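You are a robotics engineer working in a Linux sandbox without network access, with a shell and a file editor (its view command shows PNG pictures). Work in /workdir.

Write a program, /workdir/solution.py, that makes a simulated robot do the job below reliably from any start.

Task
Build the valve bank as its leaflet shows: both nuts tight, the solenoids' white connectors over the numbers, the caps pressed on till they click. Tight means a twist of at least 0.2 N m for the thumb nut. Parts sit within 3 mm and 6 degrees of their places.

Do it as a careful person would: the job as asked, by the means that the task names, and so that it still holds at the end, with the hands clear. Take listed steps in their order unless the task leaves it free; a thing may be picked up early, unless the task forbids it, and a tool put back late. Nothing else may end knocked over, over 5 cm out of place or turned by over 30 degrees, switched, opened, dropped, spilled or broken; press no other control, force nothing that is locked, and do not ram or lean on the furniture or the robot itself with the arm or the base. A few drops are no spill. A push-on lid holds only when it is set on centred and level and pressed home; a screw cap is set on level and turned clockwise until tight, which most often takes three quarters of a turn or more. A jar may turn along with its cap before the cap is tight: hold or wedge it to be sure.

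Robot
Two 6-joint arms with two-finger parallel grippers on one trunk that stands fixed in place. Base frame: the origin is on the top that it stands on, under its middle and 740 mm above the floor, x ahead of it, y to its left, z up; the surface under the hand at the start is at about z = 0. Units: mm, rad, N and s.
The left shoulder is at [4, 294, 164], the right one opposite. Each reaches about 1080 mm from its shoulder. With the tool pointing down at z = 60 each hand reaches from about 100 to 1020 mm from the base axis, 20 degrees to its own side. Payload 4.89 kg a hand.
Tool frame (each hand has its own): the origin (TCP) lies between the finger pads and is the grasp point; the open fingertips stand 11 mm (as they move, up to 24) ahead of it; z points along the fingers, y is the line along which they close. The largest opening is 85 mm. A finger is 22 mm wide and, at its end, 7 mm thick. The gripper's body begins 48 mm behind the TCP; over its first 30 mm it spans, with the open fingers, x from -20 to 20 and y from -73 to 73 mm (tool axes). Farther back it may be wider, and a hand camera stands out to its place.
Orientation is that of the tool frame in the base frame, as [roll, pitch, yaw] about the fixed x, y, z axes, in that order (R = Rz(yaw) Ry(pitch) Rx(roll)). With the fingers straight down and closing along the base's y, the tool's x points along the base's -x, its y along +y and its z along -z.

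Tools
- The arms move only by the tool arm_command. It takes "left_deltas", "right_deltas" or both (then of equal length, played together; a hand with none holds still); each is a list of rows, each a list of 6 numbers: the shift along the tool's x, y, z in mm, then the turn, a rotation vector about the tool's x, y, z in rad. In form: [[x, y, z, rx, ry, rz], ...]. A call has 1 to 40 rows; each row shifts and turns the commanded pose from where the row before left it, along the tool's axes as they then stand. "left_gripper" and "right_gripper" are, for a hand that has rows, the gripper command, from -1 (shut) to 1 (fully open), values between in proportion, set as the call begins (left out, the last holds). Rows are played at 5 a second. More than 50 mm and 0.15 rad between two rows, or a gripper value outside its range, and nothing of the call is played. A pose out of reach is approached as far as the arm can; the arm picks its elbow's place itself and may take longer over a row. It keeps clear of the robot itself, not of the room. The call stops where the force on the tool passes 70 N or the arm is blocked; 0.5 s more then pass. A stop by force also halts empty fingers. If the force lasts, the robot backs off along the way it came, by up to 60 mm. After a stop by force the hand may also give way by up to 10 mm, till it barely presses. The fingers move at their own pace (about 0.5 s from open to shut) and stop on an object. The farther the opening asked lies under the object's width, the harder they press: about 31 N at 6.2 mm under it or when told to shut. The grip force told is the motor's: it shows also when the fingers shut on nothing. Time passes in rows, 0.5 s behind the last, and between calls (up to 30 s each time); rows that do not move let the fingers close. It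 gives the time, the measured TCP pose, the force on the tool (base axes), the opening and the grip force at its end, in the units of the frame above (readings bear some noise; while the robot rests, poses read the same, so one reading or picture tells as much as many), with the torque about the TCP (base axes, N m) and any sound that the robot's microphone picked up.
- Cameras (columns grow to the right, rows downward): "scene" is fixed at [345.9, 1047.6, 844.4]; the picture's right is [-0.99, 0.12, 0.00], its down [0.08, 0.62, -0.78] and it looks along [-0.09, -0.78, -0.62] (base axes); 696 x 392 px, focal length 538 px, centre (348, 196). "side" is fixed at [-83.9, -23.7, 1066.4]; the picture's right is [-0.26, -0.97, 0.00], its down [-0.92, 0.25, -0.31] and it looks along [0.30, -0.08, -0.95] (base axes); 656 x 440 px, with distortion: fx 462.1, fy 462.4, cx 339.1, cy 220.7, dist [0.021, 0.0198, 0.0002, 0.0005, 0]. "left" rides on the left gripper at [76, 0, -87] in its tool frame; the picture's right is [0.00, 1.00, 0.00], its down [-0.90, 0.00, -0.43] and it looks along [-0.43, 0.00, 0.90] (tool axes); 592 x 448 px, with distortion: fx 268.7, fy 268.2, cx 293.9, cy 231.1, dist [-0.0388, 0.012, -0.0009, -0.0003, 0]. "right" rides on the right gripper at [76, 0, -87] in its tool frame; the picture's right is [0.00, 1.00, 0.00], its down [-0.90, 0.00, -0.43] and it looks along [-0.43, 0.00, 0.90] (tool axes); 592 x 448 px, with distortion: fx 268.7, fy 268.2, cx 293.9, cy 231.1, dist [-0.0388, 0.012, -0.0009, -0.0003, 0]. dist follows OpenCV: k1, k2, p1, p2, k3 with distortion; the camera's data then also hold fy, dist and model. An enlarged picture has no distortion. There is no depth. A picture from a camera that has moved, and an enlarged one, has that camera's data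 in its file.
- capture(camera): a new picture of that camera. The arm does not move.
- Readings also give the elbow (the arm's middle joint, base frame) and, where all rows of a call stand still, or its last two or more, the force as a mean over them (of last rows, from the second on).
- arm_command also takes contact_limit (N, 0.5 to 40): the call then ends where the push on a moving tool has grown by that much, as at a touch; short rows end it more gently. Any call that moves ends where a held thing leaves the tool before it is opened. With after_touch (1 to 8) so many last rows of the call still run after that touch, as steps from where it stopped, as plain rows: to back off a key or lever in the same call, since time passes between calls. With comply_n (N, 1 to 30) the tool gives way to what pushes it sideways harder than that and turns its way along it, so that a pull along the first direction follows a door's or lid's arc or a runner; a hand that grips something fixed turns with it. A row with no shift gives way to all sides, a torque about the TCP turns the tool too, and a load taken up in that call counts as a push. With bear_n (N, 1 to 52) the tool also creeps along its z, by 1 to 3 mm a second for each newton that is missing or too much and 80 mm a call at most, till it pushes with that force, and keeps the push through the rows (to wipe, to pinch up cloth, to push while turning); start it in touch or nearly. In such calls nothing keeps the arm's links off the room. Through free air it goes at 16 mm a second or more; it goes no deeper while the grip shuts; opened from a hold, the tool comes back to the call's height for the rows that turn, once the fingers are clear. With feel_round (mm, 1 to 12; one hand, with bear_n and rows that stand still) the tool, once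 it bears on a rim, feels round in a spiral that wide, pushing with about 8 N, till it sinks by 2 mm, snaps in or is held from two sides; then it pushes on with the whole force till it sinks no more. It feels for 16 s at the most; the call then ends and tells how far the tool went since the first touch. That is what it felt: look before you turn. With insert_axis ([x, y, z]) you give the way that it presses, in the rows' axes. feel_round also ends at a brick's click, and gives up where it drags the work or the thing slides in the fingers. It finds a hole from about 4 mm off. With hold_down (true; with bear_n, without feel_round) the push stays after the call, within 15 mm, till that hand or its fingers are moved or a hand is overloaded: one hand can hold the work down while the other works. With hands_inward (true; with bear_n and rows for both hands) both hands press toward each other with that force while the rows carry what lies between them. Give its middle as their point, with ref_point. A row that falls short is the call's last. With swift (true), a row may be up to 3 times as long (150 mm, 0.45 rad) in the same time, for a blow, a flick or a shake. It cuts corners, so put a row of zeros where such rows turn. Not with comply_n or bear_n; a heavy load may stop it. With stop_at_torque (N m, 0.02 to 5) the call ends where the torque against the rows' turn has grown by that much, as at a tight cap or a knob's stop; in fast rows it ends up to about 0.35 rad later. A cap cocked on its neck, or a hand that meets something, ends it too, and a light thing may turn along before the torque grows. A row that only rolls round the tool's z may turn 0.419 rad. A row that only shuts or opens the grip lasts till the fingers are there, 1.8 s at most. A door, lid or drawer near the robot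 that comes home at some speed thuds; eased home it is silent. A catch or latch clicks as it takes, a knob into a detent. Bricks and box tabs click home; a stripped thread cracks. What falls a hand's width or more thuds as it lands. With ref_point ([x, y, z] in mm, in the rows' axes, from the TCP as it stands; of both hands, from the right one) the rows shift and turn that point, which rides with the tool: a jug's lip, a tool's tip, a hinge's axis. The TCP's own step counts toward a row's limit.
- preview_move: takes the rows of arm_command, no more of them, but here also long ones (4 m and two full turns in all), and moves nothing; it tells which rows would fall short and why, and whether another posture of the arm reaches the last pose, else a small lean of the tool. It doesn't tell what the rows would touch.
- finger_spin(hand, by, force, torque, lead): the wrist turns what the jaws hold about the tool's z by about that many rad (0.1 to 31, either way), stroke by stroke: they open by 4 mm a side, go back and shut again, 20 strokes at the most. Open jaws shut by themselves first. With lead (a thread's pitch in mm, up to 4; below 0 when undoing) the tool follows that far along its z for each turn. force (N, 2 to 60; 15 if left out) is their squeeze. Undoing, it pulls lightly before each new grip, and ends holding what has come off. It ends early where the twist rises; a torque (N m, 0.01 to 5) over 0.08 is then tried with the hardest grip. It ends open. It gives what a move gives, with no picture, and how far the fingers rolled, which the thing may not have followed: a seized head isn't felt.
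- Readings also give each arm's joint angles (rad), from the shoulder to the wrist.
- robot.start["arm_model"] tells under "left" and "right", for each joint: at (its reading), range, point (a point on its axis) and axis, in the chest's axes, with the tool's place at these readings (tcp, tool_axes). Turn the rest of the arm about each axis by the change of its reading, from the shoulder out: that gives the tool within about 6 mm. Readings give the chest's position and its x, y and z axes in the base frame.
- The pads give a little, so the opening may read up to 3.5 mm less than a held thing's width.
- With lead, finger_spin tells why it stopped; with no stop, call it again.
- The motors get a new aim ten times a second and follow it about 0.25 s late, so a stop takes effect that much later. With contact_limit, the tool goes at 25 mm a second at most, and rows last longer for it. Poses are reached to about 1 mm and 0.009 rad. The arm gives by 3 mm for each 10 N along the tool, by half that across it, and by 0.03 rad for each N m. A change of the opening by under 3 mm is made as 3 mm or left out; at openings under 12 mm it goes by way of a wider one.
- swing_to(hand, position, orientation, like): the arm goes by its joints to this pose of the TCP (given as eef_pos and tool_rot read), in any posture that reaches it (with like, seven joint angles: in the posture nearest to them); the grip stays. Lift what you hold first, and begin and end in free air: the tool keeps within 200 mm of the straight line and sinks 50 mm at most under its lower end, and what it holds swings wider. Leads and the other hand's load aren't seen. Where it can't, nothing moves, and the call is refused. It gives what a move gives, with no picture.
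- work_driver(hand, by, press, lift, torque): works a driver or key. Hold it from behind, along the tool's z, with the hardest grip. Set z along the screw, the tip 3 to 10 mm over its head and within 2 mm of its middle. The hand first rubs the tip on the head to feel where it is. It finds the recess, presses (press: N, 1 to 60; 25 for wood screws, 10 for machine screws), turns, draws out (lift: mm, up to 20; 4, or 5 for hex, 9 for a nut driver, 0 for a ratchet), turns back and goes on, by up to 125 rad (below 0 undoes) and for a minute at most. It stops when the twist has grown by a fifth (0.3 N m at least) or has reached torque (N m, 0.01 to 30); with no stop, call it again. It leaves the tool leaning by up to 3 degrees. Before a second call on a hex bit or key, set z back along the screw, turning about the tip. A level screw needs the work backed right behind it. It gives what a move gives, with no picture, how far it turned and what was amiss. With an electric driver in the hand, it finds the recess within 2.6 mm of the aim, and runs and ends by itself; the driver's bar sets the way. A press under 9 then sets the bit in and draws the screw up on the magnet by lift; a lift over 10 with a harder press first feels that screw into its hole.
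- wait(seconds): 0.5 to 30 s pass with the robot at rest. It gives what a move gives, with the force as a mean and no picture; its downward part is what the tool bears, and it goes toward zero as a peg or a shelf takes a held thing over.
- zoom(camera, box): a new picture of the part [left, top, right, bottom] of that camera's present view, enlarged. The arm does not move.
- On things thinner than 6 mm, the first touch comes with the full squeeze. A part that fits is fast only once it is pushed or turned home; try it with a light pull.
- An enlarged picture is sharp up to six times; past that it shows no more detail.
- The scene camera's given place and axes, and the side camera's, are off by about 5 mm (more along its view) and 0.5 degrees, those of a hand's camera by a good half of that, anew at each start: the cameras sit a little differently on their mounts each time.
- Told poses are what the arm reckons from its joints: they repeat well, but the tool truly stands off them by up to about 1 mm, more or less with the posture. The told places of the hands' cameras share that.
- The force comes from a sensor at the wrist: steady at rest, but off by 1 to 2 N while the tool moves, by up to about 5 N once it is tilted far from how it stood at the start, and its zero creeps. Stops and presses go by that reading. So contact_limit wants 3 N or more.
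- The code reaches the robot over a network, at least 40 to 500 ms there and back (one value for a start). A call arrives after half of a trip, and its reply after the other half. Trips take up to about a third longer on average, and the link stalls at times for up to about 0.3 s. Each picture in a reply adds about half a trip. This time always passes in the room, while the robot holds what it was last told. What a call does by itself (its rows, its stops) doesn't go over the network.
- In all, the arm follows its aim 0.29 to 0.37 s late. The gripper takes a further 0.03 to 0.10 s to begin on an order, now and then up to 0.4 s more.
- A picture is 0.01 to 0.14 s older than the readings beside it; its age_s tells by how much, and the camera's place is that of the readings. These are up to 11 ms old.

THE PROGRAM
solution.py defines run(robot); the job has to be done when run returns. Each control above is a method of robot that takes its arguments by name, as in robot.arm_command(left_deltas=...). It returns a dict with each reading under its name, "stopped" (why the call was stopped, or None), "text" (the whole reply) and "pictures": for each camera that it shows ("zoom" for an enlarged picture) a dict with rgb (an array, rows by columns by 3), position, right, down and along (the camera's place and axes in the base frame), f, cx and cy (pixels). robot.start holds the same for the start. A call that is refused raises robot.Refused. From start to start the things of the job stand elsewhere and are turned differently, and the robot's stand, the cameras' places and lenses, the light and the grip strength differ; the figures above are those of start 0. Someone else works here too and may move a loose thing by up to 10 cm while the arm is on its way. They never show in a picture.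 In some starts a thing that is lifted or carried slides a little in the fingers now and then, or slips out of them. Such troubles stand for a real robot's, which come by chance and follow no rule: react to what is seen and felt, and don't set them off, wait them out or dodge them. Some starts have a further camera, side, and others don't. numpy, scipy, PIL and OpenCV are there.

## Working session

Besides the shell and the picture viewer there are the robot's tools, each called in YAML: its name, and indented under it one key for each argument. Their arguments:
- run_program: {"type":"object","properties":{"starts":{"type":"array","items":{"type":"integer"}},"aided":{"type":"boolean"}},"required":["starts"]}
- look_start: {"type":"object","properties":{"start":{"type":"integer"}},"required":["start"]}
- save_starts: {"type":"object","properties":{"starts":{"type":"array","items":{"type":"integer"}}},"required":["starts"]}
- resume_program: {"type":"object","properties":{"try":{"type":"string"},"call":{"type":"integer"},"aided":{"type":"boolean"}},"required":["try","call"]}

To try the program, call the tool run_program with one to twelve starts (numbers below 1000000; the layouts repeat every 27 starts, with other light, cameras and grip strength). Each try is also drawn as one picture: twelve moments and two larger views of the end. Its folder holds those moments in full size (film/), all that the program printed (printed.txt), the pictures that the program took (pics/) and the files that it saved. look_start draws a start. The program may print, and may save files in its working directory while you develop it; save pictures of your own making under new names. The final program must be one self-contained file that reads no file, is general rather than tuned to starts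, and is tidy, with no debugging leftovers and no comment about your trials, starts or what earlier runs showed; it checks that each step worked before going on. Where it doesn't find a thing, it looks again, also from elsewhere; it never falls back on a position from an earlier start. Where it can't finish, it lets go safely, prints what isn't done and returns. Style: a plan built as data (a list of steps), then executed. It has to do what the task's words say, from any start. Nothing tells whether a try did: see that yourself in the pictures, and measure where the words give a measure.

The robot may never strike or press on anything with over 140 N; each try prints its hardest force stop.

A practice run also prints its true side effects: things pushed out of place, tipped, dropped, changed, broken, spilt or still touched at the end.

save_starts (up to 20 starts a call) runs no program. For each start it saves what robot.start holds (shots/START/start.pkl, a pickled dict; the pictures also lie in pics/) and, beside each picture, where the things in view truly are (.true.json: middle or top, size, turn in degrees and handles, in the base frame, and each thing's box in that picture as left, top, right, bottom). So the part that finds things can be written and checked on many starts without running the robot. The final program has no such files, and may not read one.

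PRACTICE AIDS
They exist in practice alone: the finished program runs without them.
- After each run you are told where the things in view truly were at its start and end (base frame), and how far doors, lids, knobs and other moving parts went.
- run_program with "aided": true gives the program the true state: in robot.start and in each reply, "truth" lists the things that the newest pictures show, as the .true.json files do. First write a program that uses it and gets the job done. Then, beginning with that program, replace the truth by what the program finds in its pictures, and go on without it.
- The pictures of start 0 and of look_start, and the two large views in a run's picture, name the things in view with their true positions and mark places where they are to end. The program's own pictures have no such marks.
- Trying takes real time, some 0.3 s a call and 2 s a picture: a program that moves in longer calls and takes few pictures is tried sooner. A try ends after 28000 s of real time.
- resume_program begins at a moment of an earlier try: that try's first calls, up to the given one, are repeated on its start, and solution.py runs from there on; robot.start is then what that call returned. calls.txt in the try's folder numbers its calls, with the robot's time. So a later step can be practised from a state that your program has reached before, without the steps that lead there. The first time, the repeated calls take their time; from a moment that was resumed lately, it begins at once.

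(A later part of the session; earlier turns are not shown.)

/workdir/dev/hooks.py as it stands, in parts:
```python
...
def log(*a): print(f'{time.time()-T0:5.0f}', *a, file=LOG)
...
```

run_program:
  starts: [0,3,5,8]
  aided: true

```text
start 0: the program crashed; ended at 2521 s after 1600 calls; force stops 0; side effects: none; picture: runs/022_start0/film.png
truly, at the start (base frame, mm): valve cartridge middle [312.0, 61.0, 39.0], turned -15.0 degrees; valve cartridge middle [350.0, 248.0, 39.0], turned -160.0 degrees; valve cartridge middle [339.0, 133.0, 39.0], turned 61.0 degrees; clamp bar middle [200.0, 259.0, 18.0], turned -91.0 degrees; red solenoid middle [163.0, -322.0, 16.0], turned -3.0 degrees; black solenoid middle [326.0, -61.0, 16.0], turned -104.0 degrees; green solenoid middle [361.0, -431.0, 16.0], turned -128.0 degrees; thumb nut middle [47.0, -130.0, 9.0], turned -53.0 degrees; thumb nut middle [228.0, -246.0, 9.0], turned -14.0 degrees; solenoid cap middle [137.0, -264.0, 8.0], turned 153.0 degrees; solenoid cap middle [322.0, -118.0, 8.0], turned -91.0 degrees; solenoid cap middle [13.0, -76.0, 8.0], turned -72.0 degrees; valve bank leaflet middle [485.0, -53.0, 133.0], turned -92.0 degrees; stock carton middle [549.0, -370.0, 50.0], turned -89.0 degrees; stock carton middle [549.0, -550.0, 65.0], turned -90.0 degrees; stock carton middle [549.0, 264.0, 45.0], turned -91.0 degrees
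truly, at the end (base frame, mm): valve cartridge middle [204.0, -1.0, 61.0], turned 169.0 degrees; valve cartridge middle [204.0, -105.0, 61.0], turned -116.0 degrees; valve cartridge middle [204.0, -53.0, 61.0], turned 102.0 degrees; clamp bar middle [204.0, -53.0, 54.0], turned -90.0 degrees; red solenoid middle [295.0, -278.0, 16.0], turned 0.0 degrees; black solenoid middle [326.0, -61.0, 16.0], turned -104.0 degrees; green solenoid middle [361.0, -431.0, 16.0], turned -128.0 degrees; thumb nut middle [204.0, -153.0, 67.0], turned -13.0 degrees; thumb nut middle [204.0, 47.0, 67.0], turned 107.0 degrees; solenoid cap middle [137.0, -264.0, 8.0], turned 153.0 degrees; solenoid cap middle [322.0, -118.0, 8.0], turned -91.0 degrees; solenoid cap middle [13.0, -76.0, 8.0], turned -72.0 degrees; stock carton middle [549.0, -370.0, 50.0], turned -89.0 degrees; valve bank leaflet middle [485.0, -53.0, 133.0], turned -92.0 degrees; stock carton middle [549.0, -550.0, 65.0], turned -90.0 degrees
red solenoid onto station 1: no red solenoid can be got into a good grip
red solenoid onto station 1: no red solenoid can be got into a good grip
red solenoid onto station 1: no red solenoid can be got into a good grip
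red solenoid onto station 1: no red solenoid can be got into a good grip
red solenoid onto station 1: no red solenoid can be got into a good grip
red solenoid onto station 1: no red solenoid can be got into a good grip
red solenoid onto station 1: no red solenoid can be got into a good grip
red solenoid onto station 1: no red solenoid can be got into a good grip
Traceback (most recent call last):
  File "solution.py", line 1982, in run
    def run(robot): _run(Spy(robot))
                    ~~~~^^^^^^^^^^^^
  File "solution.py", line 1903, in run
    carry_out(bench, plan[0])
    ~~~~~~~~~^^^^^^^^^^^^^^^^
  File "solution.py", line 1870, in carry_out
    raise Trouble(f'{ATTEMPTS} attempts have failed')
<run_path>.Trouble: 8 attempts have failed

start 3: the program crashed; ended at 840 s after 546 calls; force stops 0; side effects: vb coil red is still touched; picture: runs/022_start3/film.png
truly, at the start (base frame, mm): valve cartridge middle [392.0, 192.0, 39.0], turned 177.0 degrees; valve cartridge middle [384.0, 79.0, 39.0], turned -21.0 degrees; valve cartridge middle [389.0, -124.0, 39.0], turned 76.0 degrees; clamp bar middle [174.0, 204.0, 18.0], turned -73.0 degrees; red solenoid middle [213.0, -501.0, 16.0], turned -93.0 degrees; black solenoid middle [151.0, -174.0, 16.0], turned -39.0 degrees; green solenoid middle [329.0, -276.0, 16.0], turned 117.0 degrees; thumb nut middle [271.0, -374.0, 9.0], turned 75.0 degrees; thumb nut middle [98.0, -262.0, 9.0], turned -19.0 degrees; solenoid cap middle [164.0, -30.0, 8.0], turned -73.0 degrees; solenoid cap middle [349.0, -408.0, 8.0], turned 74.0 degrees; solenoid cap middle [375.0, -607.0, 8.0], turned -50.0 degrees; stock carton middle [599.0, 214.0, 45.0], turned -91.0 degrees; stock carton middle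 [599.0, -420.0, 50.0], turned -89.0 degrees; valve bank leaflet middle [537.0, -103.0, 133.0], turned -91.0 degrees; stock carton middle [599.0, 394.0, 60.0], turned -89.0 degrees
truly, at the end (base frame, mm): valve cartridge middle [254.0, -155.0, 61.0], turned 172.0 degrees; valve cartridge middle [254.0, -51.0, 61.0], turned -57.0 degrees; valve cartridge middle [254.0, -103.0, 61.0], turned 121.0 degrees; clamp bar middle [254.0, -103.0, 54.0], turned -90.0 degrees; red solenoid middle [322.0, -482.0, 126.0], turned -75.0 degrees; black solenoid middle [151.0, -174.0, 16.0], turned -39.0 degrees; green solenoid middle [329.0, -276.0, 16.0], turned 117.0 degrees; thumb nut middle [254.0, -3.0, 67.0], turned -168.0 degrees; thumb nut middle [254.0, -203.0, 67.0], turned 74.0 degrees; solenoid cap middle [164.0, -30.0, 8.0], turned -73.0 degrees; solenoid cap middle [349.0, -408.0, 8.0], turned 74.0 degrees; solenoid cap middle [375.0, -607.0, 8.0], turned -50.0 degrees; stock carton middle [599.0, -420.0, 50.0], turned -89.0 degrees; stock carton middle [599.0, -600.0, 65.0], turned -90.0 degrees; valve bank leaflet middle [537.0, -103.0, 133.0], turned -91.0 degrees
red solenoid onto station 1: no red solenoid can be got into a good grip
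red solenoid onto station 1: the left arm was stopped: stopped in row 5 (left hand): the held thing left the tool; the commanded pose is now the measured one
red solenoid onto station 1: a pose is out of the left arm's reach
red solenoid onto station 1: a pose is out of the left arm's reach
red solenoid onto station 1: a pose is out of the left arm's reach
red solenoid onto station 1: a pose is out of the left arm's reach
red solenoid onto station 1: a pose is out of the left arm's reach
red solenoid onto station 1: a pose is out of the left arm's reach
Traceback (most recent call last):
  File "solution.py", line 1982, in run
    def run(robot): _run(Spy(robot))
                    ~~~~^^^^^^^^^^^^
  File "solution.py", line 1903, in run
    carry_out(bench, plan[0])
    ~~~~~~~~~^^^^^^^^^^^^^^^^
  File "solution.py", line 1870, in carry_out
    raise Trouble(f'{ATTEMPTS} attempts have failed')
<run_path>.Trouble: 8 attempts have failed

start 5: the program crashed; ended at 1249 s after 815 calls; force stops 0; side effects: none; picture: runs/022_start5/film.png
truly, at the start (base frame, mm): valve cartridge middle [359.0, 173.0, 39.0], turned -118.0 degrees; valve cartridge middle [68.0, -41.0, 39.0], turned -97.0 degrees; valve cartridge middle [293.0, -24.0, 39.0], turned -10.0 degrees; clamp bar middle [163.0, 234.0, 18.0], turned -96.0 degrees; red solenoid middle [181.0, -387.0, 16.0], turned 111.0 degrees; black solenoid middle [239.0, -505.0, 16.0], turned 41.0 degrees; green solenoid middle [321.0, -206.0, 16.0], turned -32.0 degrees; thumb nut middle [277.0, -413.0, 9.0], turned 133.0 degrees; thumb nut middle [220.0, -333.0, 9.0], turned -93.0 degrees; solenoid cap middle [347.0, -494.0, 8.0], turned 168.0 degrees; solenoid cap middle [350.0, -52.0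, 8.0], turned -27.0 degrees; solenoid cap middle [351.0, -355.0, 8.0], turned -101.0 degrees; stock carton middle [549.0, 214.0, 45.0], turned -91.0 degrees; valve bank leaflet middle [478.0, -103.0, 133.0], turned -90.0 degrees; stock carton middle [549.0, -600.0, 65.0], turned -90.0 degrees; stock carton middle [549.0, 394.0, 60.0], turned -89.0 degrees
truly, at the end (base frame, mm): valve cartridge middle [204.0, -103.0, 61.0], turned -73.0 degrees; valve cartridge middle [204.0, -155.0, 61.0], turned -112.0 degrees; valve cartridge middle [204.0, -51.0, 61.0], turned -125.0 degrees; clamp bar middle [204.0, -103.0, 54.0], turned -90.0 degrees; red solenoid middle [181.0, -387.0, 16.0], turned 111.0 degrees; black solenoid middle [239.0, -505.0, 16.0], turned 41.0 degrees; green solenoid middle [321.0, -206.0, 16.0], turned -32.0 degrees; thumb nut middle [204.0, -3.0, 67.0], turned -129.0 degrees; thumb nut middle [204.0, -203.0, 67.0], turned -133.0 degrees; solenoid cap middle [347.0, -494.0, 8.0], turned 168.0 degrees; solenoid cap middle [350.0, -52.0, 8.0], turned -27.0 degrees; solenoid cap middle [351.0, -355.0, 8.0], turned -101.0 degrees; stock carton middle [549.0, -420.0, 50.0], turned -89.0 degrees; valve bank leaflet middle [478.0, -103.0, 133.0], turned -90.0 degrees; stock carton middle [549.0, -600.0, 65.0], turned -90.0 degrees
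cartridge into bore 3: no cartridge is found where it was seen
cartridge into bore 3: no cartridge is found where it was seen
cartridge into bore 3: no cartridge is found where it was seen
red solenoid onto station 1: no red solenoid is found where it was seen
red solenoid onto station 1: no red solenoid is found where it was seen
red solenoid onto station 1: no red solenoid is found where it was seen
red solenoid onto station 1: no red solenoid is found where it was seen
red solenoid onto station 1: no red solenoid is found where it was seen
red solenoid onto station 1: no red solenoid is found where it was seen
red solenoid onto station 1: no red solenoid is found where it was seen
red solenoid onto station 1: no red solenoid is found where it was seen
Traceback (most recent call last):
  File "solution.py", line 1982, in run
    def run(robot): _run(Spy(robot))
                    ~~~~^^^^^^^^^^^^
  File "solution.py", line 1903, in run
    carry_out(bench, plan[0])
    ~~~~~~~~~^^^^^^^^^^^^^^^^
  File "solution.py", line 1870, in carry_out
    raise Trouble(f'{ATTEMPTS} attempts have failed')
<run_path>.Trouble: 8 attempts have failed

start 8: the program crashed; ended at 2543 s after 1597 calls; force stops 0; side effects: none; picture: runs/022_start8/film.png
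truly, at the start (base frame, mm): valve cartridge middle [222.0, 139.0, 45.0], turned -103.0 degrees; valve cartridge middle [94.0, 140.0, 39.0], turned -157.0 degrees; valve cartridge middle [113.0, 306.0, 39.0], turned -127.0 degrees; clamp bar middle [228.0, 310.0, 18.0], turned -89.0 degrees; red solenoid middle [134.0, -118.0, 16.0], turned 125.0 degrees; black solenoid middle [102.0, 6.0, 16.0], turned -95.0 degrees; green solenoid middle [403.0, -388.0, 16.0], turned 86.0 degrees; thumb nut middle [260.0, -275.0, 9.0], turned -152.0 degrees; thumb nut middle [255.0, -387.0, 9.0], turned -14.0 degrees; solenoid cap middle [164.0, 88.0, 8.0], turned 80.0 degrees; solenoid cap middle [267.0, -481.0, 8.0], turned 44.0 degrees; solenoid cap middle [91.0, -262.0, 8.0], turned 149.0 degrees; stock carton middle [599.0, 314.0, 45.0], turned -91.0 degrees; valve bank leaflet middle [504.0, -3.0, 133.0], turned -88.0 degrees; stock carton middle [599.0, -320.0, 50.0], turned -90.0 degrees; cartridge rack middle [327.0, 297.0, 10.0], turned -90.0 degrees
truly, at the end (base frame, mm): valve cartridge middle [254.0, -3.0, 61.0], turned -119.0 degrees; valve cartridge middle [254.0, 49.0, 61.0], turned 83.0 degrees; valve cartridge middle [254.0, -55.0, 61.0], turned -124.0 degrees; clamp bar middle [254.0, -4.0, 54.0], turned -90.0 degrees; red solenoid middle [272.0, -231.0, 16.0], turned 45.0 degrees; black solenoid middle [102.0, 6.0, 16.0], turned -95.0 degrees; green solenoid middle [403.0, -388.0, 16.0], turned 86.0 degrees; thumb nut middle [254.0, 97.0, 67.0], turned -17.0 degrees; thumb nut middle [254.0, -103.0, 67.0], turned -39.0 degrees; solenoid cap middle [164.0, 88.0, 8.0], turned 80.0 degrees; solenoid cap middle [267.0, -481.0, 8.0], turned 44.0 degrees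; solenoid cap middle [91.0, -262.0, 8.0], turned 149.0 degrees; valve bank leaflet middle [504.0, -3.0, 133.0], turned -88.0 degrees; stock carton middle [599.0, -320.0, 50.0], turned -90.0 degrees; stock carton middle [599.0, -500.0, 65.0], turned -90.0 degrees
red solenoid onto station 1: no red solenoid can be got into a good grip
red solenoid onto station 1: no red solenoid can be got into a good grip
red solenoid onto station 1: no red solenoid can be got into a good grip
red solenoid onto station 1: no red solenoid can be got into a good grip
red solenoid onto station 1: no red solenoid can be got into a good grip
red solenoid onto station 1: no red solenoid can be got into a good grip
red solenoid onto station 1: no red solenoid can be got into a good grip
red solenoid onto station 1: no red solenoid can be got into a good grip
Traceback (most recent call last):
  File "solution.py", line 1982, in run
    def run(robot): _run(Spy(robot))
                    ~~~~^^^^^^^^^^^^
  File "solution.py", line 1903, in run
    carry_out(bench, plan[0])
    ~~~~~~~~~^^^^^^^^^^^^^^^^
  File "solution.py", line 1870, in carry_out
    raise Trouble(f'{ATTEMPTS} attempts have failed')
<run_path>.Trouble: 8 attempts have failed
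```

```bash
cd /workdir && grep -v ' id ' runs/022_start0/log.txt | cut -c1-210 | sed -n 1,125p | sed 's/stopped in row [0-9]* ([a-z]* hand): the force on the tool changed by as much as was asked.*/TOUCH/; s/stopped in row [0-9]* ([a-z]* hand): the torque grew.*/TORQUE/'
```

```text
  179 [66] near014 right cartridge w 12 lean 0.00  [311.26  60.77   0.  ] fit [-0.3  -0.36  0.  ] s 0.73 shows 0.92 true (array([0.7, 0.2, 0.5]), -15.0, 0)
  190 [71] gripped015 w 12.1 g 30.9 fit [-0.47 -0.5  -0.  ] s 0.42 off [-0.48  0.84  0.5 ] slide [ 1.37 -1.41 -1.97] [ 0.5 -3.2  0. ] s 0.66 n 108 true (array([0.2, 1.7, 0.5]), -15.0, 0)
  209 [76] gauge016 w 12.1 slide [-1.29 -0.8   0.26] [0.  1.2 0. ] s 0.57 n 109 true (array([-0.6, -1.9, -0. ]), 165.0, 0)
  210 [77] manifold017 [203.85 -53.24   0.  ] [ 0.45 -0.38  0.  ] s 0.87 299
  213 [79]    left 34.0 tcp [204.   -2.2 110.8] F [0.0, 0.3, 0.1] Tz 0.01 w 12.1 g 31.1 q5 -0.12
  216   [80] TOUCH
  218 [81]    left 13.5 tcp [204.5  -1.2  90.3] F [2.0, 3.2, 1.5] Tz 0.03 w 12.1 g 31.0 q5 -0.12
  250 [83]    left -0.4 tcp [204.5   0.9  76.6] F [5.3, -2.1, 6.1] Tz 0.03 w 12.1 g 31.1 q5 -0.17
  254 [86] confirm018 [-0.68  0.8   0.24] yaw 0.0 s 0.82 180 true (array([0.2, 0.2, 0.5]), 169.0, 0)
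  254 [86] === DONE cartridge into bore 1 t 142.4
  266 [92] near020 right cartridge w 12 lean 0.00  [339.58 133.08   0.  ] fit [0.44 0.17 0.  ] s 0.78 shows 0.91 true (array([-0.6, -0.1,  0.5]), 61.0, 0)
  275 [98] gripped021 w 12.1 g 30.9 fit [0.25 0.4  0.  ] s 0.62 off [-0.71 -0.04  0.4 ] slide [ 0.17  0.16 -0.09] [ 0.2 -2.7  0. ] s 0.69 n 108 true (array([-0.8, -0.5,  0.5]), 61.0, 0)
  289 [103] gauge022 w 12.1 slide [ 0.89  0.28 -2.56] [ 0.3  0.1 -0. ] s 0.76 n 99 true (array([ 0.4, -1.1,  0.7]), 106.0, 0)
  290 [104] manifold023 [203.45 -53.48   0.  ] [-0.4  -0.24 -0.  ] s 0.83 169
  295 [108]    left 32.9 tcp [203.7 -54.3 109.6] F [0.1, 0.3, -0.3] Tz 0.03 w 12.1 g 30.4 q5 -0.72
  298   [109] TOUCH
  301 [110]    left 7.2 tcp [203.4 -53.4  83.9] F [0.3, 1.6, -0.3] Tz 0.03 w 12.1 g 30.8 q5 -0.71
  338 [112]    left -0.8 tcp [204.2 -52.9  76.1] F [0.7, 0.1, 3.9] Tz 0.01 w 11.6 g 30.9 q5 -0.73
  345 [115] confirm024 [0.16 0.71 0.42] yaw 0.0 s 0.82 181 true (array([0.5, 0.5, 0.5]), 102.0, 0)
  345 [115] === DONE cartridge into bore 2 t 198.1
  363 [121] near026 right cartridge w 12 lean 0.00  [350.42 248.34   0.  ] fit [0.63 0.3  0.  ] s 0.78 shows 0.89 true (array([-0.4, -0.3,  0.5]), -160.0, 0)
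  376 [128] gripped027 w 12.1 g 31.1 fit [-0.09  0.65  0.  ] s 0.69 off [-0.57  0.12 -0.3 ] slide [-3.33  0.04  2.18] [-0.4  1.2  0. ] s 0.61 n 105 true (array([-0.3,  0. ,  0.5]), -161.0, 0)
  394 [133] gauge028 w 12.1 slide [-3.25  0.24  1.31] [-0.1  0.8 -0. ] s 0.66 n 93 true (array([ 0.1, -0.5,  0.2]), -116.0, 0)
  395 [134] manifold029 [203.58 -52.89   0.  ] [0.12 0.58 0.  ] s 0.94 178
  402 [139]    left 33.1 tcp [ 204.2 -105.3  109.1] F [-0.2, 0.7, 0.0] Tz 0.03 w 12.1 g 31.0 q5 -0.84
  405   [140] TOUCH
  408 [142]    left -0.6 tcp [ 203.8 -105.    75.7] F [-1.2, 0.3, 4.7] Tz 0.02 w 12.1 g 30.7 q5 -0.83
  413 [145] confirm030 [-0.29 -0.07  0.34] yaw 0.0 s 0.78 181 true (array([ 0.4, -0.1,  0.5]), -116.0, 0)
  413 [145] === DONE cartridge into bore 3 t 240.8
  425 [151] near032 right clamp bar w 36 lean 0.00  [200.05 258.62  14.  ] fit [0.1  0.04 0.  ] s 0.90 shows 0.96 true (array([-0. ,  0.4, -0. ]), -91.0, 0)
  437 [156] gripped033 w 36.0 g 30.5 fit [-0.11  0.2  -0.  ] s 0.90 off [0.6  0.34 0.07] slide [ 0.37  0.01 -0.85] [ 0.3  0.2 -0. ] s 0.93 n 206 true (array([ 0.1,  0.2, -0. ]), -91.0, 0)
  451 [161] gauge034 w 36.0 slide [-0.22  0.11 -1.05] [0.2 0.8 0.1] s 0.89 n 202 true (array([0.4, 0.6, 0.8]), -90.0, 0)
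  453 [162] manifold035 [203.45 -53.29   0.  ] [-0.13 -0.4  -0.  ] s 1.00 86
  456 [164]    left 59.6 tcp [203.9 -52.7 134.1] F [0.3, 0.3, -1.3] Tz 0.03 w 36.0 g 30.6 q5 -0.72
  463   [165] TOUCH
  470 [167]    left -0.2 tcp [204.2 -52.5  74.5] F [-1.0, -0.7, 5.7] Tz 0.07 w 36.0 g 31.0 q5 -0.72
  476 [170] confirm036 [-0.07 -0.71  0.48] yaw 0.2 s 0.92 256 true (array([0.6, 0.3, 0.3]), -90.0, 0)
  476 [170] === DONE clamp bar over the stems t 276.7
  503 [179] near038 left thumb nut w 25 lean 0.00  [ 228.86 -244.51   -0.  ] fit [ 0.18 -0.2   0.  ] s 0.78 shows 0.97 true (array([-0.9, -1.5,  0. ]), -14.0, 0)
  514 [185] gripped039 w 24.5 g 31.6 fit [ 0.34 -0.49  0.  ] s 0.62 off [-0.1   0.1   0.67] slide [-0.82  0.01  1.24] [-0.2  2.7  0. ] s 0.97 n 69 true (array([-0.2, -1. ,  0. ]), -14.0, 1)
  540 [190] gauge040 w 24.5 slide [-3.   -0.08  1.09] [-0.3  2.6  0. ] s 0.99 n 69 true (array([-0.4,  0.5,  0.7]), 166.0, 1)
  542 [191] manifold041 [203.91 -52.83   0.  ] [ 0.47  0.46 -0.  ] s 0.83 143
  552 [196]    left 11.5 tcp [204.4  47.2 107.9] F [0.3, 0.1, -0.5] Tz -0.02 w 24.5 g 30.9 q5 2.42
  556   [197] TOUCH
  560 [198]    left -0.0 tcp [204.6  46.8  96.5] F [-0.2, 0.6, 3.6] Tz 0.02 w 24.5 g 30.6 q5 2.42
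  579 [199]    started tcp [204.7  46.8  95.1] F [0.2, 0.4, 6.5] Tz 0.01 w 24.5 g 31.1 q5 -2.76
  582   [200] TOUCH
  582 [200]    pulled tcp [204.7  46.8  95.1] F [0.5, -0.6, 0.0] Tz -0.02 w 24.5 g 30.9 q5 -2.76
  602 [206]    stroke None tcp [204.   47.3  94.8] F [4.3, -0.6, -0.1] Tz 0.01 w 24.8 g 30.8 q5 -2.75
  617 [210]    stroke None tcp [203.6  47.4  93.6] F [0.2, 0.3, -0.1] Tz -0.01 w 24.8 g 31.3 q5 -2.75
  634 [214]    stroke None tcp [203.9  47.2  92. ] F [0.8, 0.6, -0.1] Tz 0.0 w 25.2 g 30.9 q5 -2.76
  650 [218]    stroke None tcp [203.8  47.4  90.9] F [3.9, 0.6, 2.6] Tz 0.01 w 25.2 g 30.9 q5 -2.75
  669 [222]    stroke None tcp [203.9  47.2  90. ] F [3.5, -0.1, 2.7] Tz 0.01 w 25.2 g 30.8 q5 -2.75
  689 [226]    stroke None tcp [204.2  47.2  88.2] F [5.0, -0.4, -0.3] Tz 0.01 w 24.8 g 31.4 q5 -2.75
  705   [230] TORQUE
  705 [230]    stroke stopped in row 6 (left hand): the torque tcp [203.3  47.1  87.3] F [-0.2, -0.2, -0.2] Tz -0.3 w 24.8 g 30.9 q5 0.94
  713   [234] TORQUE
  713 [234]    check stopped in row 4 (left hand): the torque tcp [204.1  46.8  87.7] F [0.3, 0.5, -0.1] Tz -0.18 w 24.5 g 30.7 q5 2.47
  720 [235]    wrench None tcp [203.9  47.   87.5] F [0.1, 0.4, 0.4] Tz 0.2 w 24.5 g 30.8 q5 1.40
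  721 [236]    opened None tcp [203.9  47.   87.5] F [0.1, 0.1, 0.2] Tz -0.01 w 34.9 g 0.1 q5 1.39
  723 [238] confirm042 [-0.74  0.8   1.25] yaw 0.0 s 0.81 94 true (array([-0. , -0.2,  0.3]), 107.0, 0)
  723 [238] === DONE thumb nut 1 tight t 413.4
  736 [244] near044 left thumb nut w 25 lean 0.17 relay [  46.8  -128.71    0.  ] fit [-0.22  0.05 -0.  ] s 0.86 shows 0.91 true (array([ 0.2, -1.3, -0. ]), -53.0, 0)
  743 [249] gripped045 w 25.2 g 30.8 fit [0.11 1.56 0.  ] s 0.73 off [ 0.45  0.95 -0.89] slide [-1.12  0.19  1.81] [-0.3  3.  -0. ] s 0.85 n 78 true (array([ 0.1, -0.9, -0. ]), -52.0, 0)
  755 [253] gauge046 w 25.2 slide [ 0.25 -1.62  0.91] [-0.4  3.1 -0.1] s 0.87 n 79 true (array([-0.7,  1.1,  0.4]), 173.0, 0)
  768   [256] TOUCH
  787 [264] near048 left thumb nut w 25 lean 0.00  [ 294.22 -274.35    0.  ] fit [-0.12 -0.01 -0.  ] s 0.77 shows 0.98 true (array([-0.2, -1.6, -0. ]), 173.0, 0)
  797 [269] gripped049 w 25.2 g 30.7 fit [-0.72  0.47  0.  ] s 0.64 off [-0.34 -0.51  0.67] slide [-0.55  0.01  0.85] [-0.1  2.6  0. ] s 0.91 n 81 true (array([-0.5, -1.1,  0. ]), 174.0, 1)
  823 [274] gauge050 w 25.2 slide [-2.78  0.74  1.21] [ 0.2  2.4 -0. ] s 0.90 n 73 true (array([-0.3,  0.6, -0.2]), 23.0, 1)
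  825 [275] manifold051 [204.22 -51.74   0.  ] [0.31 1.1  0.  ] s 0.85 213
  835 [280]    left 10.8 tcp [ 204.2 -151.8  107.2] F [0.1, 0.3, -0.7] Tz -0.02 w 25.2 g 30.4 q5 2.41
  838   [281] TOUCH
  841 [282]    left 0.4 tcp [ 204.2 -152.1   96.9] F [2.8, 0.6, 4.2] Tz -0.01 w 24.8 g 30.5 q5 2.41
  863 [283]    started tcp [ 204.1 -152.6   95.2] F [-2.6, 1.8, 3.0] Tz 0.02 w 24.5 g 31.0 q5 -2.77
  867   [284] TOUCH
  867 [284]    pulled tcp [ 204.1 -152.6   95.2] F [0.0, -0.1, -0.1] Tz 0.0 w 24.5 g 30.7 q5 -2.77
  889 [290]    stroke None tcp [ 203.7 -152.3   95.2] F [-1.8, -2.7, 3.6] Tz 0.01 w 24.5 g 30.5 q5 -2.78
  906 [294]    stroke None tcp [ 204.  -152.5   93.5] F [-2.1, -2.4, 0.7] Tz 0.01 w 24.8 g 30.7 q5 -2.77
  923 [298]    stroke None tcp [ 203.6 -152.1   92.3] F [-2.5, -3.5, -0.5] Tz 0.0 w 24.5 g 31.6 q5 -2.78
  942 [302]    stroke None tcp [ 203.6 -152.    90.5] F [-2.0, -2.5, 0.1] Tz 0.0 w 24.5 g 30.9 q5 -2.78
  961 [306]    stroke None tcp [ 203.8 -152.3   89.8] F [-2.7, -2.4, 2.2] Tz 0.0 w 24.5 g 31.3 q5 -2.78
  983 [310]    stroke None tcp [ 203.9 -152.5   87.7] F [-3.0, -4.1, 0.2] Tz 0.04 w 24.8 g 30.6 q5 -2.78
 1001   [314] TORQUE
 1001 [314]    stroke stopped in row 4 (left hand): the torque tcp [ 205.6 -152.4   87.1] F [0.4, -0.6, -0.5] Tz -0.17 w 24.5 g 31.0 q5 1.33
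 1015   [318] TORQUE
 1015 [318]    check stopped in row 5 (left hand): the torque tcp [ 204.3 -152.6   87.1] F [0.4, -0.3, 0.2] Tz -0.17 w 24.5 g 30.9 q5 2.34
 1027 [319]    wrench None tcp [ 204.6 -152.9   86.9] F [0.2, -0.9, 0.2] Tz 0.04 w 25.2 g 31.0 q5 1.26
 1030 [320]    opened None tcp [ 204.6 -152.9   86.8] F [0.6, -0.3, 0.4] Tz -0.02 w 35.2 g 0.0 q5 1.26
 1033 [322] confirm052 [-0.72 -0.07  1.38] yaw 0.0 s 0.73 94 true (array([-0.2, -1.3,  0.3]), -13.0, 0)
 1033 [322] === DONE thumb nut 2 tight t 574.9
 1051 [328] near054 left red solenoid w 30 lean 0.17 relay [ 163.89 -314.8    -0.  ] fit [-0.16 -0.43 -0.  ] s 0.97 shows 0.96 true (array([-0.6, -1.2,  0. ]), -3.0, 0)
 1065 [336] gripped055 w 29.9 g 30.1 fit [-0.23 -0.27  0.  ] s 0.95 off [-0.9  -0.03 -0.26] slide [-0.37 -0.04  0.72] [ 0.2  0.4 -0.1] s 0.90 n 116 true (array([-0.3, -0.9,  0. ]), -3.0, 0)
 1075 [340] gauge056 w 29.9 slide [-0.22  0.43  0.64] [-0.   0.5  0.1] s 0.90 n 116 true (array([ 0.3, -0.6, -0.3]), 0.0, 0)
 1093   [343] TOUCH
 1113 [351] near058 left red solenoid w 30 lean 0.00 relay [ 294.59 -270.59   -0.  ] fit [ 0.09 -0.1  -0.  ] s 0.99 shows 0.95 true (array([-0.6, -1.4,  0. ]), 0.0, 0)
 1122 [355] gripped059 w 29.9 g 30.8 fit [ 0.69 -0.53 -0.  ] s 0.82 off [0.58 0.2  0.71] slide [-0.47  0.03  0.92] [-0.   0.8 -0.1] s 0.84 n 123 true (array([-0.3, -0.9,  0. ]), 0.0, 0)
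 1131 [359] gauge060 w 29.9 slide [-0.48  0.2   0.62] [0.1 0.9 0. ] s 0.86 n 124 true (array([ 0.2, -0.6, -0.1]), 0.0, 0)
 1146   [362] TOUCH
 1167 [370] near062 left red solenoid w 30 lean 0.00 relay [ 295.19 -271.74   -0.  ] fit [-0.19 -0.33  0.  ] s 1.00 shows 0.95 true (array([-0.2, -1.3,  0. ]), 0.0, 0)
 1178 [375] gripped063 w 29.9 g 31.1 fit [-0.55 -0.13  0.  ] s 0.79 off [-0.48  0.34  0.21] slide [-0.47 -0.05  0.9 ] [0.2 0.6 0.1] s 0.84 n 122 true (array([-0.7, -1.1,  0. ]), 0.0, 0)
 1187 [379] gauge064 w 29.9 slide [-0.58  0.01  0.59] [0.1 0.5 0.1] s 0.84 n 122 true (array([-0.5, -0.5,  0.2]), 0.0, 0)
 1204   [382] TOUCH
 1224 [390] near066 left red solenoid w 30 lean 0.00 relay [ 294.68 -271.81   -0.  ] fit [-0.15 -0.23  0.  ] s 0.99 shows 0.95 true (array([-0.7, -1.2,  0. ]), 0.0, 0)
 1238 [397] gripped067 w 29.9 g 30.6 fit [-0.32 -0.59  0.  ] s 0.79 off [-0.4   0.06 -0.49] slide [-0.4  -0.02  0.83] [0.2 0.5 0. ] s 0.82 n 122 true (array([-0.4, -0.6,  0. ]), 0.0, 0)
 1248 [401] gauge068 w 29.9 slide [-0.32  0.24  0.85] [ 0.2  0.6 -0. ] s 0.86 n 122 true (array([-0.7, -1. ,  0.1]), 0.0, 0)
 1267   [404] TOUCH
 1289 [412] near070 left red solenoid w 30 lean 0.00 relay [ 295.44 -271.05   -0.  ] fit [ 0.16 -0.06  0.  ] s 0.99 shows 0.94 true (array([-0.5, -0.9,  0. ]), 0.0, 0)
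 1299 [417] gripped071 w 29.9 g 30.6 fit [ 0.4  -0.26  0.  ] s 0.76 off [-0.01  0.34  0.31] slide [-0.51 -0.01  1.05] [ 0.1  0.6 -0. ] s 0.82 n 124 true (array([-0.9, -0.7,  0. ]), 0.0, 0)
 1307 [421] gauge072 w 29.9 slide [-0.55 -0.25  0.66] [ 0.1  0.6 -0.1] s 0.85 n 124 true (array([-0.7, -1.1,  0.3]), 0.0, 0)
 1325   [424] TOUCH
 1346 [432] near074 left red solenoid w 30 lean 0.00 relay [ 294.98 -271.53   -0.  ] fit [ 0.09 -0.13  0.  ] s 0.99 shows 0.95 true (array([ 0. , -1.5,  0. ]), 0.0, 0)
 1355 [436] gripped075 w 29.9 g 31.1 fit [ 0.06 -0.25 -0.  ] s 0.80 off [-0.59  0.34  0.91] slide [-0.5  -0.02  1.01] [0.1 0.5 0. ] s 0.85 n 125 true (array([-0.1, -1.2,  0. ]), 0.0, 0)
 1364 [440] gauge076 w 29.9 slide [-0.67 -0.09  0.78] [0.1 0.6 0. ] s 0.84 n 124 true (array([-1. , -1.3, -0.5]), 0.0, 0)
 1381   [443] TOUCH
 1403 [451] near078 left red solenoid w 30 lean 0.00 relay [ 295.05 -271.29   -0.  ] fit [ 0.05 -0.22  0.  ] s 0.99 shows 0.95 true (array([-0.1, -0.7,  0. ]), 0.0, 0)
 1413 [456] gripped079 w 29.9 g 31.6 fit [ 0.01 -0.25 -0.  ] s 0.79 off [-0.15  0.36  0.61] slide [-0.55 -0.01  1.07] [0.1 0.7 0. ] s 0.84 n 124 true (array([-1.1, -0.5,  0. ]), 0.0, 0)
 1422 [460] gauge080 w 29.9 slide [-0.67 -0.22  0.79] [ 0.   0.7 -0. ] s 0.84 n 124 true (array([-1.1, -0.7, -0.2]), 0.0, 0)
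 1438   [463] TOUCH
 1460 [471] near082 left red solenoid w 30 lean 0.00 relay [ 295.03 -271.75   -0.  ] fit [ 0.35 -0.11  0.  ] s 1.00 shows 0.95 true (array([-0. , -1.3,  0. ]), 0.0, 0)
 1470 [476] gripped083 w 29.9 g 30.6 fit [-0.01 -0.29 -0.  ] s 0.90 off [-0.44  0.23  0.91] slide [-0.41 -0.04  0.73] [-0.   0.6  0.1] s 0.84 n 124 true (array([-0., -1.,  0.]), 0.0, 0)
 1479 [480] gauge084 w 29.9 slide [-0.28  0.13  1.02] [-0.2  0.6 -0. ] s 0.85 n 124 true (array([-0.6, -1. , -0.2]), 0.0, 0)
 1494   [483] TOUCH
 1499 !!! red solenoid onto station 1: no red solenoid can be got into a good grip
 1513 [491] near086 left red solenoid w 30 lean 0.00 relay [ 295.34 -270.7    -0.  ] fit [ 0.22 -0.01 -0.  ] s 0.99 shows 0.95 true (array([-0.3, -1.3,  0. ]), 0.0, 0)
 1522 [496] gripped087 w 29.9 g 30.8 fit [ 0.18 -0.51 -0.  ] s 0.78 off [-0.21  0.31 -0.49] slide [-0.49 -0.04  1.01] [0.  0.6 0. ] s 0.83 n 122 true (array([-0.5, -0.8,  0. ]), 0.0, 0)
```

```bash
cd /workdir && cat > dev/lg.sh <<'EOF'
#!/bin/bash
# usage: lg.sh run  -> compact log
sed 's/stopped in row [0-9]* ([a-z]* hand): the force on the tool changed by as much as was asked.*/TOUCH/; s/stopped in row [0-9]* ([a-z]* hand): the torque grew.*/TORQUE/; s/array//g; s/  */ /g' /workdir/runs/$1/log.txt | cut -c1-${2:-200}
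EOF
chmod +x dev/lg.sh; dev/lg.sh 022_start3 | grep -E 'gauge|gripped|left [-0-9]|DONE|!!!|left the' | cut -c1-150 | head -60;  echo; dev/lg.sh 022_start3 | tail -22
```

```text
 184 [77] gripped015 w 11.9 g 37.8 fit [-0.45 0.46 -0. ] s 0.71 off [-0.63 0.62 0.19] slide [ 0.33 0.02 -0.71] [ 0.1 -1.8 0. ] s 0.67 n 95 true (([ 0.
 199 [82] gauge016 w 11.9 slide [-2.42 -0.75 1.8 ] [0.3 1.5 0. ] s 0.59 n 105 true (([-1.2, -1.4, -0.1]), -66.0, 0)
 207 [88] left 33.4 tcp [254.4 -52.8 109.9] F [-0.2, 0.3, -1.6] Tz 0.01 w 11.9 g 38.1 q5 -0.03
 212 [90] left 12.8 tcp [254.2 -51.4 89.3] F [1.6, 3.7, -0.4] Tz 0.02 w 11.9 g 37.9 q5 -0.03
 242 [92] left -0.3 tcp [254.9 -50. 76.5] F [-3.2, -5.2, 4.7] Tz 0.03 w 11.9 g 37.9 q5 -0.10
 246 [95] === DONE cartridge into bore 1 t 136.1
 264 [106] gripped021 w 11.5 g 37.5 fit [ 0. 0.59 -0. ] s 0.75 off [-0.46 0.25 0.6 ] slide [-0.14 -0.02 0.1 ] [-0.1 -1. -0. ] s 0.71 n 95 true (([-0.9
 278 [111] gauge022 w 11.5 slide [ 0.66 0.68 -1.88] [ 0. -2.8 -0. ] s 0.70 n 89 true (([-0.4, -0.9, 0.2]), 121.0, 0)
 286 [117] left 33.3 tcp [ 253.6 -103.7 110.2] F [0.4, -0.1, -1.2] Tz 0.01 w 11.5 g 37.7 q5 -0.92
 294 [120] left -0.4 tcp [ 253.8 -103.4 76.7] F [1.1, 2.7, 5.0] Tz 0.02 w 11.5 g 37.6 q5 -0.91
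 299 [123] === DONE cartridge into bore 2 t 172.2
 321 [136] gripped027 w 11.9 g 37.8 fit [-0.32 0.31 0. ] s 0.66 off [-0.26 0.69 0.3 ] slide [ 0.18 0.12 -0.32] [-0.2 -2. -0. ] s 0.66 n 98 true (([ 0.
 341 [141] gauge028 w 11.9 slide [ 3.04 0.03 -6.26] [ 0.3 -2.5 0. ] s 0.76 n 93 true (([ 0.1, -0.7, -0.4]), 172.0, 0)
 345 [143] left 33.9 tcp [ 254.6 -155.6 110.5] F [0.3, 0.4, -0.6] Tz 0.02 w 11.9 g 37.0 q5 -1.05
 357 [146] left -0.1 tcp [ 254.6 -154.8 76.8] F [-0.7, -0.1, 3.4] Tz 0.02 w 11.9 g 37.8 q5 -1.05
 363 [149] === DONE cartridge into bore 3 t 208.2
 390 [160] gripped033 w 36.0 g 37.7 fit [-1.22 -0.2 -0. ] s 0.87 off [ 0. 0.58 -0.13] slide [ 0.32 0. -0.73] [ 0.3 0.2 -0. ] s 0.91 n 198 true (([ 0.2
 405 [165] gauge034 w 36.0 slide [ 0.42 0.12 -1.1 ] [ 0.2 0.7 -0.1] s 0.89 n 193 true (([ 0.6, -1. , 0.4]), -90.0, 0)
 411 [169] left 59.6 tcp [ 254.5 -103.8 133.9] F [-0.1, 0.8, -1.8] Tz 0.01 w 36.0 g 37.7 q5 -0.92
 418 [171] left 24.3 tcp [ 254.2 -103.4 98.6] F [0.4, 1.0, -1.1] Tz 0.02 w 36.0 g 37.6 q5 -0.92
 431 [172] left 0.1 tcp [ 254.6 -101.6 74.4] F [0.3, 0.5, 0.0] Tz 0.03 w 36.0 g 38.0 q5 -0.90
 437 [175] === DONE clamp bar over the stems t 245.2
 465 [189] gripped039 w 24.5 g 37.9 fit [-0.37 -0.16 0. ] s 0.62 off [-0.26 -0.1 0.07] slide [-0.66 -0.04 1.04] [ 0.1 2.4 -0. ] s 1.00 n 69 true (([-0
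 488 [194] gauge040 w 24.5 slide [-2.17 -0.78 1. ] [-0.5 2.5 0. ] s 0.95 n 78 true (([-0.1, 0.3, -0.3]), -105.0, 0)
 499 [200] left 10.4 tcp [254.7 -3.5 106.2] F [-0.2, -0.8, 0.2] Tz 0.0 w 24.5 g 37.4 q5 2.42
 508 [203] left -0.1 tcp [254.1 -3.6 95.9] F [-0.6, 0.3, 3.5] Tz -0.01 w 24.5 g 37.5 q5 2.42
 672 [243] === DONE thumb nut 1 tight t 378.4
 698 [255] gripped045 w 24.8 g 37.7 fit [ 0.49 0.35 -0. ] s 0.71 off [-0.34 0.39 -0.13] slide [-0.74 0.08 1.23] [-0.1 2.3 0. ] s 0.93 n 69 true (([-0.
 721 [260] gauge046 w 24.8 slide [-1.18 -0.99 0.89] [-0.5 2.6 0. ] s 0.84 n 77 true (([-0.2, -0.2, -0.5]), 131.0, 1)
 725 [263] left 11.3 tcp [ 255.5 -202.5 106.9] F [-1.1, -0.4, 0.7] Tz 0.01 w 24.8 g 37.6 q5 2.64
 730 [265] left 0.5 tcp [ 254.3 -202.7 96.2] F [-2.1, -1.9, 4.3] Tz 0.01 w 24.5 g 37.2 q5 2.64
 903 [301] === DONE thumb nut 2 tight t 495.8
 931 [313] gripped051 w 46.1 g 38.0 fit [ 0.45 0.13 -0. ] s 0.88 off [-0.69 -0.84 -0.08] slide [-0.52 0.11 0.57] [-0.1 -0.4 -0.1] s 0.97 n 162 true ((
 940 [317] gauge052 w 46.1 slide [-0.2 0.19 0.39] [ 0.1 -0.3 -0. ] s 0.98 n 152 true (([-0.8, -0.7, -0.2]), -90.0, 0)
 993 [338] gripped056 w 46.1 g 37.4 fit [ 0.38 -0.05 0. ] s 0.91 off [-0.21 -0.72 -0.01] slide [-0.34 0.09 0.35] [-0.1 -0.4 -0.1] s 0.98 n 152 true ((
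 1001 [342] gauge057 w 46.1 slide [-0.5 0.23 0.45] [ 0. -0.3 -0. ] s 0.97 n 147 true (([-1. , -0.1, -0.3]), -90.0, 0)
 1055 [364] gripped061 w 46.1 g 38.0 fit [0.97 0. 0.01] s 0.86 off [-0.07 -0.91 0.26] slide [-0.56 0.08 0.59] [ 0.1 -0.5 -0. ] s 0.93 n 163 true (([-0
 1062 [368] gauge062 w 46.1 slide [-0.5 0.09 0.86] [ 0.2 -0.4 0.2] s 0.94 n 163 true (([-0.8, -0.7, -0.2]), -90.0, 0)
 1115 [388] gripped066 w 46.1 g 37.6 fit [0.4 0.8 0. ] s 0.96 off [-0.8 -0.27 -0.01] slide [-0.35 0.02 0.33] [ 0.1 -0.5 0. ] s 0.94 n 145 true (([-0.8
 1122 [392] gauge067 w 46.1 slide [-0.19 -0.68 0.56] [ 0.3 -0.4 0.3] s 0.95 n 162 true (([-0.7, -0.9, 0.6]), -90.0, 0)
 1171 [411] gripped071 w 46.1 g 37.3 fit [ 0.08 0.12 -0. ] s 0.94 off [ 0.18 -0.63 0.56] slide [-0.38 0.1 0.39] [-0.2 -0.4 -0.2] s 0.97 n 147 true (([
 1178 [415] gauge072 w 46.1 slide [-0.53 0.06 0.34] [-0. -0.3 -0.2] s 0.97 n 147 true (([-1.4, -0.4, -0. ]), -90.0, 0)
 1229 [434] gripped076 w 46.1 g 37.9 fit [0.3 0.23 0. ] s 0.88 off [-0.17 -0.7 0.64] slide [-0.43 0.12 0.48] [-0.1 -0.4 -0.2] s 0.97 n 148 true (([-1.
 1238 [438] gauge077 w 46.1 slide [-0.16 -0.15 0.15] [ 0.1 -0.4 -0.1] s 0.96 n 163 true (([-1.1, -0.9, 0.7]), -90.0, 0)
 1291 [458] gripped081 w 46.1 g 37.2 fit [1.03 0.03 0. ] s 0.90 off [ 0.11 -0.67 0.53] slide [-0.39 0.06 0.36] [ 0. -0.6 -0.1] s 0.96 n 148 true (([-1
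 1299 [462] gauge082 w 46.1 slide [-0.33 -0.05 0.64] [ 0.2 -0.4 0.1] s 0.95 n 156 true (([-1.1, -1.1, -0.1]), -90.0, 0)
 1354 [481] gripped086 w 46.1 g 37.8 fit [ 0.3 0.53 -0. ] s 0.89 off [-0.7 -0.72 -0.29] slide [-0.31 0. 0.26] [ 0.2 -0.6 0.1] s 0.95 n 162 true (([-1.
 1361 [485] gauge087 w 46.1 slide [-0.57 -0.07 0.84] [ 0.3 -0.4 0.2] s 0.93 n 162 true (([-0.7, -1.5, -0.3]), -90.0, 0)
 1381 !!! red solenoid onto station 1: no red solenoid can be got into a good grip
 1416 [504] gripped091 w 46.1 g 37.7 fit [0.89 0.11 0. ] s 0.91 off [-0.35 -0.89 -0.05] slide [-0.57 0.05 0.6 ] [ 0.3 -0.6 0.2] s 0.98 n 162 true (([-
 1423 [508] gauge092 w 46.1 slide [-0.21 0.25 0.37] [ 0.3 -0.4 0.2] s 0.98 n 147 true (([-1. , -0.4, -0.2]), -90.0, 0)
 1475 [528] gripped096 w 46.1 g 37.1 fit [ 0.6 -0.01 0. ] s 0.93 off [ 0.56 -0.57 0.59] slide [-0.46 0.05 0.48] [ 0.1 -0.5 0. ] s 0.98 n 149 true (([-
 1478 [529] stopped in row 5 (left hand): the held thing left the tool; the commanded pose is now the measured one 
 1478 !!! red solenoid onto station 1: the left arm was stopped: stopped in row 5 (left hand): the held thing left the tool; the commanded pose is now
 1528 [545] gripped100 w 46.1 g 37.8 fit [ 1.4 0.58 -0.01] s 0.83 off [ 0.43 -1. -1.22] slide [-0.73 -0.01 0.86] [0.3 1.5 0.2] s 0.79 n 162 true (([-1
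 1533 !!! red solenoid onto station 1: a pose is out of the left arm's reach
 1533 !!! red solenoid onto station 1: a pose is out of the left arm's reach
 1533 !!! red solenoid onto station 1: a pose is out of the left arm's reach
 1533 !!! red solenoid onto station 1: a pose is out of the left arm's reach
 1533 !!! red solenoid onto station 1: a pose is out of the left arm's reach

 1389 id 88 red [ 326. -502.] -> ('red solenoid', ([ 320. , -504.7, 16. ]), 0, -90, 1.22)
 1397 id 89 red [ 327. -505.] -> ('red solenoid', ([ 320.2, -504.4, 16. ]), 0, -90, 1.22)
 1406 [500] near090 left red solenoid w 46 lean 0.35 relay [ 326.41 -504.32 -0. ] fit [0.21 0.11 0. ] s 0.95 shows 0.77 true (([-1.4, -0.7, 0. ]), -90.0, 0)
 1416 [504] gripped091 w 46.1 g 37.7 fit [0.89 0.11 0. ] s 0.91 off [-0.35 -0.89 -0.05] slide [-0.57 0.05 0.6 ] [ 0.3 -0.6 0.2] s 0.98 n 162 true (([-1.3, -0.8, 0. ]), -90.0, 0)
 1423 [508] gauge092 w 46.1 slide [-0.21 0.25 0.37] [ 0.3 -0.4 0.2] s 0.98 n 147 true (([-1. , -0.4, -0.2]), -90.0, 0)
 1438 [511] TOUCH
 1450 id 93 red [ 326. -502.] -> ('red solenoid', ([ 319.8, -504.6, 16. ]), 0, -90, 1.23)
 1457 id 94 red [ 326. -505.] -> ('red solenoid', ([ 319.6, -504.6, 16. ]), 0, -90, 1.21)
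 1465 [523] near095 left red solenoid w 46 lean 0.35 relay [ 325.58 -504.27 -0. ] fit [0.01 0.39 0. ] s 0.93 shows 0.77 true (([-0.6, -0.7, 0. ]), -90.0, 0)
 1475 [528] gripped096 w 46.1 g 37.1 fit [ 0.6 -0.01 0. ] s 0.93 off [ 0.56 -0.57 0.59] slide [-0.46 0.05 0.48] [ 0.1 -0.5 0. ] s 0.98 n 149 true (([-1.2, -0.7, 0. ]), -90.0, 0)
 1478 [529] stopped in row 5 (left hand): the held thing left the tool; the commanded pose is now the measured one 
 1478 !!! red solenoid onto station 1: the left arm was stopped: stopped in row 5 (left hand): the held thing left the tool; the commanded pose is now the measured one
 1496 id 97 red [ 332. -503.] -> ('red solenoid', ([ 326.4, -501.6, 16. ]), 0, -75, 1.32)
 1512 id 98 red [ 331. -497.] -> ('red solenoid', ([ 325.7, -500.7, 16. ]), 0, -75, 1.26)
 1519 [541] near099 left red solenoid w 46 lean 0.17 relay [ 331.64 -498.84 -0. ] fit [ 0.08 0.31 -0. ] s 0.91 shows 0.90 true (([-0.8, -0.6, 0. ]), -75.0, 0)
 1528 [545] gripped100 w 46.1 g 37.8 fit [ 1.4 0.58 -0.01] s 0.83 off [ 0.43 -1. -1.22] slide [-0.73 -0.01 0.86] [0.3 1.5 0.2] s 0.79 n 162 true (([-1.2, -1.2, 0. ]), -75.0, 0)
 1533 !!! red solenoid onto station 1: a pose is out of the left arm's reach
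 1533 !!! red solenoid onto station 1: a pose is out of the left arm's reach
 1533 !!! red solenoid onto station 1: a pose is out of the left arm's reach
 1533 !!! red solenoid onto station 1: a pose is out of the left arm's reach
 1533 !!! red solenoid onto station 1: a pose is out of the left arm's reach
 1533 !!! red solenoid onto station 1: a pose is out of the left arm's reach
```

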